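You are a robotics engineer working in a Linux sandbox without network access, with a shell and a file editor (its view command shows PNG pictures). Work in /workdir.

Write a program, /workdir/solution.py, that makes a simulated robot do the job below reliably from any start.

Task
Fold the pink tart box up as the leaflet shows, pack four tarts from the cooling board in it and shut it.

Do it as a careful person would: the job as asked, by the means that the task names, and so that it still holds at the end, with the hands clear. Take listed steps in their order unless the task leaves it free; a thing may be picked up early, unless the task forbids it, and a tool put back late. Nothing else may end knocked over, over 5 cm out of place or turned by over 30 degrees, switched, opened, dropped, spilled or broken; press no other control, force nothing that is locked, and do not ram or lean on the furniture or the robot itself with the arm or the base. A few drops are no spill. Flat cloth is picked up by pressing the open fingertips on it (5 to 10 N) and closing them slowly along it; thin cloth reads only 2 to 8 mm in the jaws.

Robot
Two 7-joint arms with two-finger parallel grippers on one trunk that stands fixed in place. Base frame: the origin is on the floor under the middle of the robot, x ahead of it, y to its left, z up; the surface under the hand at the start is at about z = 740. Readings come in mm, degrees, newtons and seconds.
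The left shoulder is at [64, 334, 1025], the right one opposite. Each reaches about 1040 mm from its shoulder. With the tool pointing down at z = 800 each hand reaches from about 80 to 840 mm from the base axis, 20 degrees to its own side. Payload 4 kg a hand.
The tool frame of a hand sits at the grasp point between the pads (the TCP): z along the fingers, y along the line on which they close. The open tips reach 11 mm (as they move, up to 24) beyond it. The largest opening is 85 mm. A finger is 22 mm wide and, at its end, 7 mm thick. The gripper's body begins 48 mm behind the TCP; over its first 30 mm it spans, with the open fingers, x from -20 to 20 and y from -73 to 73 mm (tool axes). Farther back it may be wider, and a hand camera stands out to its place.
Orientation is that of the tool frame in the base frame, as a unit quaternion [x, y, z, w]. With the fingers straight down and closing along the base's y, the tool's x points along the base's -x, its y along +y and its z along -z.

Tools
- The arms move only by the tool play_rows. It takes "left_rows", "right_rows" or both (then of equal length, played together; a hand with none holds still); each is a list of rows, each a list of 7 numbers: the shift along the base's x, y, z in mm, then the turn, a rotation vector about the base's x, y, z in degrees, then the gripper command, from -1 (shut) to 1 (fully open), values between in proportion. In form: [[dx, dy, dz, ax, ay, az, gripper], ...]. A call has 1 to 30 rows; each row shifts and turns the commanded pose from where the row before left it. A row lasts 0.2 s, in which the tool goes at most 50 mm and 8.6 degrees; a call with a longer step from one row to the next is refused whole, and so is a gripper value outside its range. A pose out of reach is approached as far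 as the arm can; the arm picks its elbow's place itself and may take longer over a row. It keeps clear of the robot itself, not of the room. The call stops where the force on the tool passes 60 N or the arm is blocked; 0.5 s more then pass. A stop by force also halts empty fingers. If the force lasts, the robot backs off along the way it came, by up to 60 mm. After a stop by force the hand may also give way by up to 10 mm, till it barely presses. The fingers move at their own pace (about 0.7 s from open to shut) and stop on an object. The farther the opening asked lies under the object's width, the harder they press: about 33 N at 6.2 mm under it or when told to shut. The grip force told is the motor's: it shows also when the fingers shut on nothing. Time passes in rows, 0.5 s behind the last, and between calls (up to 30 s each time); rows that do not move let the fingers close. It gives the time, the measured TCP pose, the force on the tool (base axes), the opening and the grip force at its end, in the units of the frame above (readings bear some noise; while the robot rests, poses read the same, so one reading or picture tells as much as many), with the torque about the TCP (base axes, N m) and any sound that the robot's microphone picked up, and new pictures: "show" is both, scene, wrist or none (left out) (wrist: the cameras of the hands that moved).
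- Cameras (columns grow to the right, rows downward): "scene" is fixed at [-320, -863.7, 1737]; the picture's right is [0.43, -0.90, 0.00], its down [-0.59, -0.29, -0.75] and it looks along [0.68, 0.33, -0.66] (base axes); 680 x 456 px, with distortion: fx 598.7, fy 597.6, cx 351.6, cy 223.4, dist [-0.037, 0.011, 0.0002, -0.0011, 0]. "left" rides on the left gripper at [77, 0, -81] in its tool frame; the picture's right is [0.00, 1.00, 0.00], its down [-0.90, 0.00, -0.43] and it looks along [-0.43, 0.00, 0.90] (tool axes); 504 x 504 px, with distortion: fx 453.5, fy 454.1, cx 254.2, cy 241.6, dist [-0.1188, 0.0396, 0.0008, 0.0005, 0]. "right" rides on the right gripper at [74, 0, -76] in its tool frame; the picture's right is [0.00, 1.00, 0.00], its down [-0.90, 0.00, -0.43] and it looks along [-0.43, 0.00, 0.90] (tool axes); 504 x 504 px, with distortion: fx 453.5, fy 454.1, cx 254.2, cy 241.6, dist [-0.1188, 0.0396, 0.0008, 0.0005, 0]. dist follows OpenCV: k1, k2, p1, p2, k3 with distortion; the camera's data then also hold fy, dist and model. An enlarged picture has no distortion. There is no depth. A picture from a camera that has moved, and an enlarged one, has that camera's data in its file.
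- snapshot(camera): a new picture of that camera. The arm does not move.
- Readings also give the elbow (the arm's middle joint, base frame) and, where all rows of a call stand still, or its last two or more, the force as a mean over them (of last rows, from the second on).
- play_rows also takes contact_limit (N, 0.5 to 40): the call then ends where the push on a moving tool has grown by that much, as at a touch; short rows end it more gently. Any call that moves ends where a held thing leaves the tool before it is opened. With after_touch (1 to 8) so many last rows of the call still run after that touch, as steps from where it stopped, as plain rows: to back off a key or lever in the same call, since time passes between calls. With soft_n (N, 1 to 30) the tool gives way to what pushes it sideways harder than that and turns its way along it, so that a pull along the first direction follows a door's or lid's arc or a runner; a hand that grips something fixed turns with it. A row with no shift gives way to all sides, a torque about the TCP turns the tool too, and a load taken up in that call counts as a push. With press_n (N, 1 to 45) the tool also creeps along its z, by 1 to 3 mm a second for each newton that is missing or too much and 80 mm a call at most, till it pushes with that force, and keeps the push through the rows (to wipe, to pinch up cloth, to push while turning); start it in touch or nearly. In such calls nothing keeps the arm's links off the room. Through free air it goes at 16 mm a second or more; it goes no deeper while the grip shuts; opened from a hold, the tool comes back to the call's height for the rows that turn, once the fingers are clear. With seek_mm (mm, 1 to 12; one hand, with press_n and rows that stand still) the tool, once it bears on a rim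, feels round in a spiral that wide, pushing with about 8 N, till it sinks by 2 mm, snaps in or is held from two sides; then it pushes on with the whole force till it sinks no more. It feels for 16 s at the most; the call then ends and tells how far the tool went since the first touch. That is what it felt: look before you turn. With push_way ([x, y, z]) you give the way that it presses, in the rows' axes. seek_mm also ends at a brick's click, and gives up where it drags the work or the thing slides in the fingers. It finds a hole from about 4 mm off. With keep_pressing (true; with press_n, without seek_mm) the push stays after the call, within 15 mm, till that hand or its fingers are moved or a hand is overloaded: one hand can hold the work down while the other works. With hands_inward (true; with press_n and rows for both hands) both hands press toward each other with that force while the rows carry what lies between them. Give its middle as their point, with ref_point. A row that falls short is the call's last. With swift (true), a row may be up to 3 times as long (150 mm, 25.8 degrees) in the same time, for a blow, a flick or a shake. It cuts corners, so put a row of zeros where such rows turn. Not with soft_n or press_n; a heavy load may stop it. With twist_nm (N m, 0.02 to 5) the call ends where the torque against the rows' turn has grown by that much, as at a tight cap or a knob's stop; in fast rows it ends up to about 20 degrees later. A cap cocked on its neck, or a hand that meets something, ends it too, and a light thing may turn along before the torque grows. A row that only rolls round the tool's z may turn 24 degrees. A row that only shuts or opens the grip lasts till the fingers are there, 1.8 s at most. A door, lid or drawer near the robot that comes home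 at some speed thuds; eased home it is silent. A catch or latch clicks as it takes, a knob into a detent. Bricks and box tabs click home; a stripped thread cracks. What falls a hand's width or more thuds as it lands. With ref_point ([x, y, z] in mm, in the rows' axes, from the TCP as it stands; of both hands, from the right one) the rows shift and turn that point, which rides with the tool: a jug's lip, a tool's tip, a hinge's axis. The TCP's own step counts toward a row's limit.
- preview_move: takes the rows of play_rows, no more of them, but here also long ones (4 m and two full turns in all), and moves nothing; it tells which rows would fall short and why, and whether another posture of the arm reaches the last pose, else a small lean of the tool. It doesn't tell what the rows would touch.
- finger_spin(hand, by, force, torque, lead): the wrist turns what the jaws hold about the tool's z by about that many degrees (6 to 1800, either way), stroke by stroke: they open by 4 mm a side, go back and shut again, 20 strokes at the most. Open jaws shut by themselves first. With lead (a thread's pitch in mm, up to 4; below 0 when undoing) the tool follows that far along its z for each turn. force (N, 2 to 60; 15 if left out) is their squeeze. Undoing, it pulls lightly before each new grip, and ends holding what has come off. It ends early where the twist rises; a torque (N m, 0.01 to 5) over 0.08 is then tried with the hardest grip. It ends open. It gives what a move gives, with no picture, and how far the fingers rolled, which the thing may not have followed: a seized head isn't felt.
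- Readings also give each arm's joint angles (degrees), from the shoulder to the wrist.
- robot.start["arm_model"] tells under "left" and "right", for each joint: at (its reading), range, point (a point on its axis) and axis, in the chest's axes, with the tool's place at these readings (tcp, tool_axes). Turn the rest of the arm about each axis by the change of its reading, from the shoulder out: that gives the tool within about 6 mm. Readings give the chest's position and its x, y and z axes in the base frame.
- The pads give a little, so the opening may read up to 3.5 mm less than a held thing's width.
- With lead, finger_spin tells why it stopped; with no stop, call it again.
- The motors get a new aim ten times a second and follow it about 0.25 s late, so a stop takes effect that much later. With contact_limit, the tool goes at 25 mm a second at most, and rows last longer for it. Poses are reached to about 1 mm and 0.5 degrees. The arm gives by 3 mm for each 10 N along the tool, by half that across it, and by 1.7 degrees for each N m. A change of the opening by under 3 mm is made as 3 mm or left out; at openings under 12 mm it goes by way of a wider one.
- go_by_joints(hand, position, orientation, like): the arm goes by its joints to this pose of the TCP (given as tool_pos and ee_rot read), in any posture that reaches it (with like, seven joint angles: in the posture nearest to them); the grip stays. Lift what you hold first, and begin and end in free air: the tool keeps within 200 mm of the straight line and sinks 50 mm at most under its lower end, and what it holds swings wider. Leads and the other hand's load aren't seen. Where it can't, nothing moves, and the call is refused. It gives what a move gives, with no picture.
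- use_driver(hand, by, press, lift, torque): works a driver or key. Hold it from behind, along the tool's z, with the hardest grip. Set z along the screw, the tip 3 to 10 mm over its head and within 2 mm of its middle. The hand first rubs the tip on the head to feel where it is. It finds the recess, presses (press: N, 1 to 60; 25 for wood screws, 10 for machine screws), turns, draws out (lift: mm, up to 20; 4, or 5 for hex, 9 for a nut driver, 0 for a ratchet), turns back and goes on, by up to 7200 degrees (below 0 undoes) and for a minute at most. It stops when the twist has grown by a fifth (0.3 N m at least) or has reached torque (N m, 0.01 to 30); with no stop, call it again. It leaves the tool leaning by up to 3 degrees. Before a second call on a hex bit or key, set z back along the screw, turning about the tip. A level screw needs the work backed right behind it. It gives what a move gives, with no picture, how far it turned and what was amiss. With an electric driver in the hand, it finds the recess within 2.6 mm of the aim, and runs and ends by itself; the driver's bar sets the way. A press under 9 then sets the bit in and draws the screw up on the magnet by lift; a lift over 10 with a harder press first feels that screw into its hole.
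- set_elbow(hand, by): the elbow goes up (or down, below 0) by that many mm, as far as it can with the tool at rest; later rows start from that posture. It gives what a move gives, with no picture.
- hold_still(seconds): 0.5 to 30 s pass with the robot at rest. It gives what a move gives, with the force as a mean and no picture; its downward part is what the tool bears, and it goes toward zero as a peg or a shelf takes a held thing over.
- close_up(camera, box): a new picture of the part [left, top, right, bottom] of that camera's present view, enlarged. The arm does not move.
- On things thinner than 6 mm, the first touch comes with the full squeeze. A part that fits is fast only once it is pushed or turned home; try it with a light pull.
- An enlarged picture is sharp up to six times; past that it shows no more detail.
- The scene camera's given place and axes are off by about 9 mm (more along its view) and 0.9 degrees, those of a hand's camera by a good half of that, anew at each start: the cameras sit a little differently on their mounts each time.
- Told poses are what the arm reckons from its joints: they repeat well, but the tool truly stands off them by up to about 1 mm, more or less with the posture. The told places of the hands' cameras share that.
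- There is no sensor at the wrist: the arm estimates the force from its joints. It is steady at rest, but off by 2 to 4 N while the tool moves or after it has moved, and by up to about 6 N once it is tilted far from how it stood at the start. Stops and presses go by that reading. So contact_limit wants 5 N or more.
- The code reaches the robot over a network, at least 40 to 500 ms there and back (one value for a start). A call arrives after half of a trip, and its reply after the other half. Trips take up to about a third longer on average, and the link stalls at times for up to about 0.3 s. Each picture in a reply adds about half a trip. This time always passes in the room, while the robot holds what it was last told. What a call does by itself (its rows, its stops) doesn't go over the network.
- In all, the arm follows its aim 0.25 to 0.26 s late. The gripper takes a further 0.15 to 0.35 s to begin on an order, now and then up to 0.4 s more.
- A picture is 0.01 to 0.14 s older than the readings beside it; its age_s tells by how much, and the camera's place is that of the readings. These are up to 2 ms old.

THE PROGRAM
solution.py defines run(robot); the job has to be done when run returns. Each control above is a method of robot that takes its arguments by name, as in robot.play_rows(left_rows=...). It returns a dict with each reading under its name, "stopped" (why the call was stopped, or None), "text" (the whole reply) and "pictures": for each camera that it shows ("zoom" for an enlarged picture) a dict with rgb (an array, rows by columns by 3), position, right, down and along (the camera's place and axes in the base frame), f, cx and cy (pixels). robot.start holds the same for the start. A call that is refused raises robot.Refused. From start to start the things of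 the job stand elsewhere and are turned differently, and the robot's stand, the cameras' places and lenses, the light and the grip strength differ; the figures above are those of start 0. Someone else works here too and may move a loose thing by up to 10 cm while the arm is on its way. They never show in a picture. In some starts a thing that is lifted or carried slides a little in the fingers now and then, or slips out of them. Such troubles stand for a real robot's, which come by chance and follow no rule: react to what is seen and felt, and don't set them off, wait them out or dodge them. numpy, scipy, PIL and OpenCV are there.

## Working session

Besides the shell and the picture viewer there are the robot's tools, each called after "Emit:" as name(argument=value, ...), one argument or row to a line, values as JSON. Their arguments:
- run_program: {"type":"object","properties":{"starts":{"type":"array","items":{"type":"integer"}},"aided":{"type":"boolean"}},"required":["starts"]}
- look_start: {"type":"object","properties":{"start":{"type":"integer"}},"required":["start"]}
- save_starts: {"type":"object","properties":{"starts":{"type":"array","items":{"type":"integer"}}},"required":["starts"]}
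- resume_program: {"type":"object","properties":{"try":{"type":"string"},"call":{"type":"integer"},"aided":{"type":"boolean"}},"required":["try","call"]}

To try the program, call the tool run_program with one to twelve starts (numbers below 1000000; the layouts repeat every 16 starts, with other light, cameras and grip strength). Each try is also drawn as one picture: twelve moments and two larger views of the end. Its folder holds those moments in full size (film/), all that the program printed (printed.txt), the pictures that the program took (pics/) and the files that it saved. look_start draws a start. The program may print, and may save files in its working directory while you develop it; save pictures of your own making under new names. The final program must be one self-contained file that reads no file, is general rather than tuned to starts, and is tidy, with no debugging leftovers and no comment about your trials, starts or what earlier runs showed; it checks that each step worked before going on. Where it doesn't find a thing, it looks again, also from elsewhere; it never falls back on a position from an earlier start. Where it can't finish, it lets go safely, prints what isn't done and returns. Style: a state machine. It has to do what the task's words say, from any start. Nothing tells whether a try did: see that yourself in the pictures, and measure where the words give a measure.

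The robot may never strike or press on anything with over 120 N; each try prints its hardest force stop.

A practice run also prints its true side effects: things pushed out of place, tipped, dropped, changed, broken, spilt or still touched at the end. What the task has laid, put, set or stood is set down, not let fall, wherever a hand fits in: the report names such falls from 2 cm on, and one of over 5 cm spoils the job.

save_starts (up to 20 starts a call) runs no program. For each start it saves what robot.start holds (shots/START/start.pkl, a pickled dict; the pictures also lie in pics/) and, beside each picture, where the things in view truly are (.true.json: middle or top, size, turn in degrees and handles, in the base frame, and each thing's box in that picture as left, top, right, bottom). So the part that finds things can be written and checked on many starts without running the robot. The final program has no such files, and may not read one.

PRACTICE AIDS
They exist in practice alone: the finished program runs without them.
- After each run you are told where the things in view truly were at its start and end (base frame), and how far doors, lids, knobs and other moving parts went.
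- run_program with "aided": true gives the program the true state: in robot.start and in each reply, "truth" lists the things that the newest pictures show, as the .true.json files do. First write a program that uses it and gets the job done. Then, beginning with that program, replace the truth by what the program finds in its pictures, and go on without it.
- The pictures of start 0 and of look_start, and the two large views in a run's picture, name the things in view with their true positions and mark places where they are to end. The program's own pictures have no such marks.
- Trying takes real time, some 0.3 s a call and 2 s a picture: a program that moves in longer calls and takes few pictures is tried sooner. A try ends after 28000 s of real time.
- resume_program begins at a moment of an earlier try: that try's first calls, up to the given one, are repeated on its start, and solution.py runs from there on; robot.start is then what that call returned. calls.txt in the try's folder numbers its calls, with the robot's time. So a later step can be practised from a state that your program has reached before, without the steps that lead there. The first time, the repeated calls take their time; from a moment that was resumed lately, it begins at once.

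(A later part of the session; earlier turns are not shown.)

```bash
cd /workdir; cat lib.py; cat solution.py; cat sheet.py; cat shots/4/pics/*scene*.true.json | head -80
```

```text
import numpy as np, cv2
from scipy.spatial.transform import Rotation as Rot
A=lambda *a: np.array(a,float)
def unit(v): v=np.asarray(v,float); return v/np.linalg.norm(v)
def rv(v): return Rot.from_rotvec(np.asarray(v,float),degrees=True).as_matrix()
def frame(z,y):
    z=unit(z); y=np.asarray(y,float); y=unit(y-z*(y@z)); return np.stack([np.cross(y,z),y,z],1)
class Bot:
    def __init__(s,robot):
        s.r=robot; s.last=robot.start; s.p={};s.R={};s.g={}
        s.truth={}
        s.chain={h:Chain(robot.start if 'arm_model' in robot.start else MODEL(),h) for h in('left','right')}
        s.note(robot.start)
        for h in('left','right'):
            s.sync(h); s.g[h]=float(np.clip(s.last[h+'_width']/42.5-1,-1,1))
    def note(s,r):
        s.last={**s.last,**r}
        with open('log.txt','a') as f: f.write('--\n'+'\n'.join(l[:200] for l in str(r.get('text','')).split('\n') if not l.startswith(('truth','chest')))[:1500]+'\n')
        for t in r.get('truth') or []:
            s.truth[t['name']]=t
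        return r
    def pose(s,h): return A(*s.last[h+'_tool_pos']),Rot.from_quat(s.last[h+'_ee_rot']).as_matrix()
    def sync(s,h): s.p[h],s.R[h]=s.pose(h)
    def rows(s,h,way,v=50,w=8.5):
        p,R,g=s.p[h],s.R[h],s.g[h];out=[]
        for q in way:
            p2=p if q[0] is None else np.asarray(q[0],float);R2=R if q[1] is None else q[1]
            if len(q)>2 and q[2] is not None: g=q[2]
            d=p2-p;r=Rot.from_matrix(R2@R.T).as_rotvec(degrees=True)
            n=max(1,int(np.ceil(max(np.linalg.norm(d)/(v-1e-3),np.linalg.norm(r)/w))))
            out+=[[*(d/n),*(r/n),g]]*n;p,R=p2,R2
        s.p[h],s.R[h],s.g[h]=p,R,g
        return [[float(x) for x in r] for r in out]
    def go(s,h,way,v=50,w=8.5,**k):
        show=k.pop('show',None)
        steps=[]
        for q in way:
            p0,R0=s.p[h],s.R[h]
            for r in s.rows(h,[q],v,w):
                p0,R0=p0+A(*r[:3]),rv(r[3:6])@R0;steps.append((p0,R0,r[6],r))
        while steps:
            part,steps=steps[:30],steps[30:]
            kk=dict(k)
            if show and not steps: kk['show']=show
            r=s.note(s.r.play_rows(**{h+'_rows':[q[3] for q in part]},**kk))
            short=[f'{a}: {v}' for a,v in r.items() if 'reach' in a or 'short' in a]
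            if short: print('SHORT',short,r[h+'_joint angles']); s.sync(h); break
            if r['stopped']:
                if 'as much as was asked' not in r['stopped']: print('STOP',h,r['stopped'][:70])
                s.sync(h)
                if 'left the tool' in r['stopped']:
                    i=int(r['stopped'].split('row ')[1].split()[0])-1
                    return s.go(h,[q[:3] for q in part[i:]+steps],v,w,**k)
                break
        return r
    def turn_way(s,h,p,R,g=None):
        p0,R0=s.p[h],s.R[h];ch=s.chain[h]
        ax=np.cross(R0[:,2],R[:,2]);n=np.linalg.norm(ax)
        swing=ax/n*np.degrees(np.arctan2(n,R0[:,2]@R[:,2])) if n>1e-6 else np.zeros(3)
        tw=Rot.from_matrix((rv(swing)@R0).T@R).as_rotvec(degrees=True)[2]
        best=None
        for t in (tw,tw-360*np.sign(tw)):
            n=int(max(abs(t)/8,np.linalg.norm(swing)/8,np.hypot(t,np.linalg.norm(swing))/8.3,np.linalg.norm(p-p0)/45))+1
            way=[(p0+(p-p0)*k/n,rv(swing*k/n)@R0@rv([0,0,t*k/n]),g) for k in range(1,n+1)]
            q=A(*s.last[h+'_joint angles']);lim=ch.lim[6].copy();ch.lim[6]=[-999,999]
            for P,Q,_ in way[::-3][::-1]: q,e=ch.ik(P,Q,q,8,free7=True)
            ch.lim[6]=lim
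            cost=max(0,abs(q[6])-165)*10+abs(t)*0.1
            if best is None or cost<best[0]:best=(cost,way,q)
            if cost<18:break
        return best[1]
    def travel(s,h,p,R,g=None,**k):
        return s.go(h,s.turn_way(h,np.asarray(p,float),R,g),**k)
    def say(s,h,tag=''):
        p,R=s.pose(h)
        print(tag,h,'t',s.last['clock'],'pos',p,'err',np.round(p-s.p[h],1),'rot',np.round(Rot.from_matrix(R@s.R[h].T).as_rotvec(degrees=True),1),'F',s.last[h+'_force'],'w',s.last[h+'_width'],'gf',s.last[h+'_finger_force'])
    def zoom(s,P,half=60,cam='scene',pic=None):
        u=project(pic or s.scene,A(*P)[None])[0]
        hw=half*1.49 if cam=='scene' else half
        W,H=(680,456) if cam=='scene' else (504,504)
        u=np.clip(u,[hw,half],[W-hw,H-half])
        return s.note(s.r.close_up(camera=cam,box=[int(u[0]-hw),int(u[1]-half),int(u[0]+hw),int(u[1]+half)]))
    def angles(s,tag=''):
        print(tag,{k.replace('pink tart box','').strip():t.get('now',(t.get('centre'),t.get('yaw'),t.get('tilt'))) for k,t in s.truth.items() if k.startswith('pink') and 'inside' not in k})
def project(p,P):
    P=np.asarray(P,float)-np.asarray(p['position'])
    z=P@np.asarray(p['along']);x=P@np.asarray(p['right'])/z;y=P@np.asarray(p['down'])/z
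    k=p.get('dist')
    if k is not None:
        r2=x*x+y*y
        s=1+k[0]*r2+k[1]*r2**2+k[4]*r2**3
        x,y=x*s+2*k[2]*x*y+k[3]*(r2+2*x*x),y*s+k[2]*(r2+2*y*y)+2*k[3]*x*y
    return np.stack([p['f']*x+p['cx'],p.get('fy',p['f'])*y+p['cy']],-1)
class Chain:
    def __init__(s,start,h):
        m=start['arm_model'][h]; o=A(*start['chest position'])
        s.at=A(*m['at']);s.lim=np.array(m['range'],float);s.pt=np.array(m['point'])+o;s.ax=np.array([unit(a) for a in m['axis']])
        s.tcp=A(*m['tcp'])+o;s.R=Rot.from_matrix(np.array(m['tool_axes']).T).as_matrix()
    def fk(s,q):
        Rs=Rot.from_rotvec(s.ax*np.radians(np.asarray(q)-s.at)[:,None]).as_matrix()
        R=np.eye(3);t=np.zeros(3);pts=[];axs=[]
        for i in range(7):
            pts.append(R@s.pt[i]+t);axs.append(R@s.ax[i])
            t=t+R@(s.pt[i]-Rs[i]@s.pt[i]);R=R@Rs[i]
        return R@s.tcp+t,R@s.R,np.array(pts),np.array(axs)
    def ik(s,p,R,q,it=60,free7=False):
        q=np.array(q,float)
        for _ in range(it):
            P,Q,pts,axs=s.fk(q)
            e=np.r_[(p-P)/300,Rot.from_matrix(R@Q.T).as_rotvec()]
            if np.linalg.norm(e)<1e-3:break
            J=np.vstack([np.cross(axs,P-pts).T/300,axs.T])
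            W=A(1,1,0.1,1,1,1,10);d=np.degrees(W*(J.T@np.linalg.solve((J*W)@J.T+1e-3*np.eye(6),e)))
            q=np.clip(q+d*min(1,15/np.abs(d).max()),s.lim[:,0],s.lim[:,1])
        return q,np.linalg.norm(e)*300
def tiplen(w): return 11.2+np.sqrt(57.5**2-(37-(85.4-w)/2)**2)-44
def gw(w): return float(np.clip(w/42.6-1,-1,1))
class BoxF:
    def __init__(s,c,yaw):
        s.o=A(c[0],c[1],740);s.R=rv([0,0,yaw])
    def __call__(s,x,y,z): return s.o+s.R@A(x,y,z)
    def v(s,x,y,z): return s.R@A(x,y,z)
    def inv(s,P): return s.R.T@(np.asarray(P)-s.o)
def ang(b,*names):
    return {n:b.truth.get('pink tart box '+n,{}).get('now') for n in names}

def MODEL():
    import pickle;return pickle.load(open('/workdir/shots/0/start.pkl','rb'))

T=24.4
S=(None,None)
def _finger():
    d=np.arange(0,60,0.5);y=np.interp(d,[0,37,51,88],[8,13,30,62])
    return np.concatenate([np.stack([sx*11+0*d,sy*y,T-d],1) for sx in(1,-1) for sy in(1,-1)])
FINGER=_finger()
CORNERS=np.array([[sx*11,sy*8,T] for sx in(1,-1) for sy in(1,-1)],float)
def against(R,H,e0,n0,a,r,L,top=999,xmax=999):
    """TCP (same frame as H) with the closed tips on the outer face of a flap folded by a degrees"""
    e0=A(*e0);n0=A(*n0);c,s=np.cos(np.radians(a)),np.sin(np.radians(a))
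    e=c*e0+s*n0;n=c*n0-s*e0;ax=np.cross(e,n)
    C=CORNERS@R.T;w=np.exp(C@n/2);lead=(w/w.sum())@C
    p=A(*H)+e*(r-lead@e)-ax*((R@A(0,0,T))@ax)
    P=p+np.vstack([FINGER,np.linspace(CORNERS[0],CORNERS[2],23),np.linspace(CORNERS[1],CORNERS[3],23),np.linspace(CORNERS[0],CORNERS[1],17),np.linspace(CORNERS[2],CORNERS[3],17)])@R.T-A(*H)
    return p-n*((P@n)[(P@e<=L)&(P[:,2]<=top)&(P[:,0]<=xmax)].max()+1.5)
def tool(tilt,azim,cam):
    """tool leaning by tilt toward azimuth azim (box frame), camera side toward cam"""
    t,a=np.radians(tilt),np.radians(azim)
    z=-A(np.sin(t)*np.cos(a),np.sin(t)*np.sin(a),np.cos(t))
    x=A(*cam);x=unit(x-z*(x@z));return np.stack([x,np.cross(z,x),z],1)
def low(R): 
    C=CORNERS@R.T;w=np.exp(-C[:,2]*5-(-C[:,2]*5).max());return (w/w.sum())@C
class X(Bot):
    def box(s):
        t=s.truth['pink tart box'];s.B=BoxF(t['centre'],t['yaw']);return s.B
    def W(s,way): return [(None if q[0] is None else s.B(*q[0]),None if q[1] is None else s.B.R@q[1],*q[2:]) for q in way]
    def mv(s,h,way,**k): return s.go(h,s.W(way),**k)
    def to(s,h,p,R,g=None,**k):
        r=s.travel(h,s.B(*p),s.B.R@R,g,**k);s.sync(h);return r
    def here(s,h): return s.B.inv(s.p[h]),s.B.R.T@s.R[h]
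    def hold(s,h,x,y,R,n=20,z=3):
        p=A(x,y,z)-low(R)
        s.to(h,p+A(0,0,75),R,-1);s.mv(h,[(p+A(0,0,2),R)])
        f0=s.F(h)
        s.go(h,[S]*6,press_n=n,push_way=[0,0,-1],keep_pressing=True)
        f=s.F(h)-f0;d=s.B.v(f[0],f[1],0)*0.35
        s.go(h,[(s.p[h]+d,None),S,S],press_n=n,push_way=[0,0,-1],keep_pressing=True);s.sync(h)
        print('hold',h,f,s.F(h)-f0)
    def F(s,h): return s.B.R.T@A(*s.last[h+'_force'])
    def up(s,h,d=80):
        s.sync(h);s.go(h,[(s.p[h]+A(0,0,8),None),(s.p[h]+A(0,0,d),None)]);s.sync(h)
    def rep(s,h,tag,*names):
        p,Q=s.pose(h);t=s.truth['pink tart box']
        print(tag,'tip',s.B.inv(p+Q@A(0,0,T)),'F',s.B.R.T@s.last[h+'_force'],'box',s.B.inv(t['centre']),t['yaw'],t['tilt'],[s.truth.get('pink tart box '+n,{}).get('now') for n in names],flush=True)
    def shot(s):
        s.scene=s.note(s.r.snapshot(camera='scene'))['pictures']['scene']
    def zz(s,x,y,z,half=90): return s.zoom(s.B(x,y,z),half)
np.set_printoptions(precision=1,suppress=True)
import sys,pickle
sys.path.insert(0,'/workdir')
from stages import *
def run(robot):
    b=X(robot);b.box();out=[]
    b.up('right',130)
    def snap(h):
        b.go(h,[S]);r=b.note(robot.snapshot(camera=h));out.append((h,r['pictures'][h],dict(b.last,pictures=None),dict(b.truth)))
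    for p,R in (((-40,-30,200),V),((-40,160,200),V),((-20,60,380),V),((0,-90,130),tool(25,0,(-1,0,0))),((0,50,130),tool(25,0,(-1,0,0))),((0,220,130),tool(25,0,(-1,0,0))),((0,60,220),tool(10,-90,(0,1,0))),((0,0,220),tool(10,90,(0,-1,0)))):
        b.to('right',p,R,1);snap('right')
    b.travel('right',A(700,-200,930),tool(25,180,(1,0,0)),1);snap('right')
    b.travel('right',A(743,-178,850),tool(0,180,(1,0,0)),1);snap('right')
    b.to('right',(-120,200,250),V)
    for p,R in (((110,-20,150),tool(45,0,(0,0,1))),((110,120,200),tool(45,-20,(0,0,1)))):
        b.to('left',p,R,1);snap('left')
    pickle.dump(out,open('views.pkl','wb'))
import sys,glob,cv2,numpy as np
d=sys.argv[1]; pat=sys.argv[2] if len(sys.argv)>2 else 'zoom'
d=glob.glob(f'runs/{d}*')[0]
fs=sorted(f for f in glob.glob(d+'/pics/*.png') if any(p in f.split('/')[-1] for p in pat.split(',')))
if len(sys.argv)>3 and sys.argv[3]!='-': fs=eval('fs['+sys.argv[3]+']')
H=int(sys.argv[4]) if len(sys.argv)>4 else 340
ims=[]
for f in fs:
    a=cv2.imread(f);a=cv2.resize(a,(int(a.shape[1]*H/a.shape[0]),H),interpolation=cv2.INTER_AREA)
    a=(255*(a/255.)**0.75).astype(np.uint8)
    cv2.putText(a,f.split('/')[-1][:-4],(4,16),0,0.5,(0,255,255),1);ims.append(a)
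W=1560;rows=[];cur=[]
for a in ims:
    if sum(x.shape[1] for x in cur)+a.shape[1]>W: rows.append(cur);cur=[]
    cur.append(a)
rows.append(cur)
W=max(sum(x.shape[1] for x in r) for r in rows)
out=np.zeros((H*len(rows),W,3),np.uint8)
for i,r in enumerate(rows):
    x=np.hstack(r);out[i*H:(i+1)*H,:x.shape[1]]=x
cv2.imwrite('v/s.png',out);print(len(fs))
{"time_s": 0.0, "things": [{"name": "pink tart box", "centre": [597.0, -400.0, 741.0], "size": [153.0, 163.0, 3.0], "yaw": 146.0, "tilt": 0, "foot_top_z": [740.0, 743.0], "box": [296, 218, 425, 298]}, {"name": "tart", "centre": [779.0, -252.0, 759.0], "size": [53.0, 53.0, 18.0], "yaw": -81.0, "tilt": 0, "foot_top_z": [750.0, 768.0], "box": [215, 281, 250, 312]}, {"name": "pink tart box inside", "top": [596.0, -401.0, 743.0], "size": [126.0, 126.0], "yaw": 146.0}, {"name": "tart", "centre": [815.0, -327.0, 759.0], "size": [53.0, 53.0, 18.0], "yaw": -44.0, "tilt": 0, "foot_top_z": [750.0, 768.0], "box": [208, 251, 240, 278]}, {"name": "tart", "centre": [743.0, -177.0, 759.0], "size": [53.0, 53.0, 18.0], "yaw": -118.0, "tilt": 0, "foot_top_z": [750.0, 768.0], "box": [224, 317, 261, 350]}, {"name": "tart", "centre": [707.0, -102.0, 759.0], "size": [53.0, 53.0, 18.0], "yaw": -155.0, "tilt": 0, "foot_top_z": [750.0, 768.0], "box": [234, 357, 274, 395]}, {"name": "pink tart box lid", "centre": [484.0, -566.0, 741.0], "moves": "turns", "axis": [-0.83, 0.56, 0.0], "pivot": [527.0, -503.0, 741.0], "now": 0.0, "shut_open": [90.0, 0.0], "box": [374, 177, 482, 237]}, {"name": "pink tart box left lid wing", "centre": [556.0, -618.0, 741.0], "handles": [[559.0, -632.0, 741.0]], "moves": "turns", "axis": [-0.56, -0.83, 0.0], "pivot": [544.0, -607.0, 741.0], "now": 0.0, "shut_open": [90.0, 0.0], "box": [373, 175, 419, 207]}, {"name": "pink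 tart box lid flap", "centre": [431.0, -643.0, 741.0], "handles": [[426.0, -652.0, 741.0]], "moves": "turns", "axis": [-0.83, 0.56, 0.0], "pivot": [441.0, -629.0, 741.0], "now": 0.0, "shut_open": [90.0, 0.0], "box": [423, 173, 483, 201]}, {"name": "pink tart box right lid wing", "centre": [409.0, -519.0, 741.0], "handles": [[395.0, -521.0, 741.0]], "moves": "turns", "axis": [0.56, 0.83, 0.0], "pivot": [425.0, -526.0, 741.0], "now": 0.0, "shut_open": [90.0, 0.0], "box": [438, 203, 492, 238]}, {"name": "pink tart box back wall", "centre": [539.0, -485.0, 741.0], "moves": "turns", "axis": [-0.83, 0.56, 0.0], "pivot": [551.0, -467.0, 741.0], "now": -0.0, "shut_open": [90.0, 0.0], "box": [358, 207, 439, 250]}, {"name": "pink tart box left back ear", "centre": [621.0, -540.0, 741.0], "handles": [[603.0, -550.0, 741.0]], "moves": "turns", "axis": [-0.83, 0.56, 0.0], "pivot": [635.0, -520.0, 741.0], "now": 0.0, "shut_open": [90.0, 0.0], "box": [341, 201, 372, 218]}, {"name": "pink tart box right back ear", "centre": [459.0, -430.0, 741.0], "handles": [[452.0, -447.0, 741.0]], "moves": "turns", "axis": [-0.83, 0.56, 0.0], "pivot": [472.0, -409.0, 741.0], "now": 0.0, "shut_open": [90.0, 0.0], "box": [425, 238, 454, 260]}, {"name": "crate end", "centre": [287.0, -731.0, 810.0], "size": [6.0, 160.0, 125.0], "yaw": -135.0, "tilt": 0, "foot_top_z": [748.0, 873.0], "box": [494, 108, 546, 165]}, {"name": "tart box leaflet", "centre": [754.0, -706.0, 873.0], "size": [420.0, 193.0, 265.0], "yaw": -119.0, "tilt": 0, "foot_top_z": [740.0, 1005.0], "box": [192, 13, 393, 223]}, {"name": "pink tart box left side", "centre": [679.0, -455.0, 741.0], "moves": "turns", "axis": [-0.56, -0.83, 0.0], "pivot": [661.0, -443.0, 741.0], "now": 0.0, "shut_open": [90.0, 0.0], "box": [279, 210, 357, 258]}]}
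```

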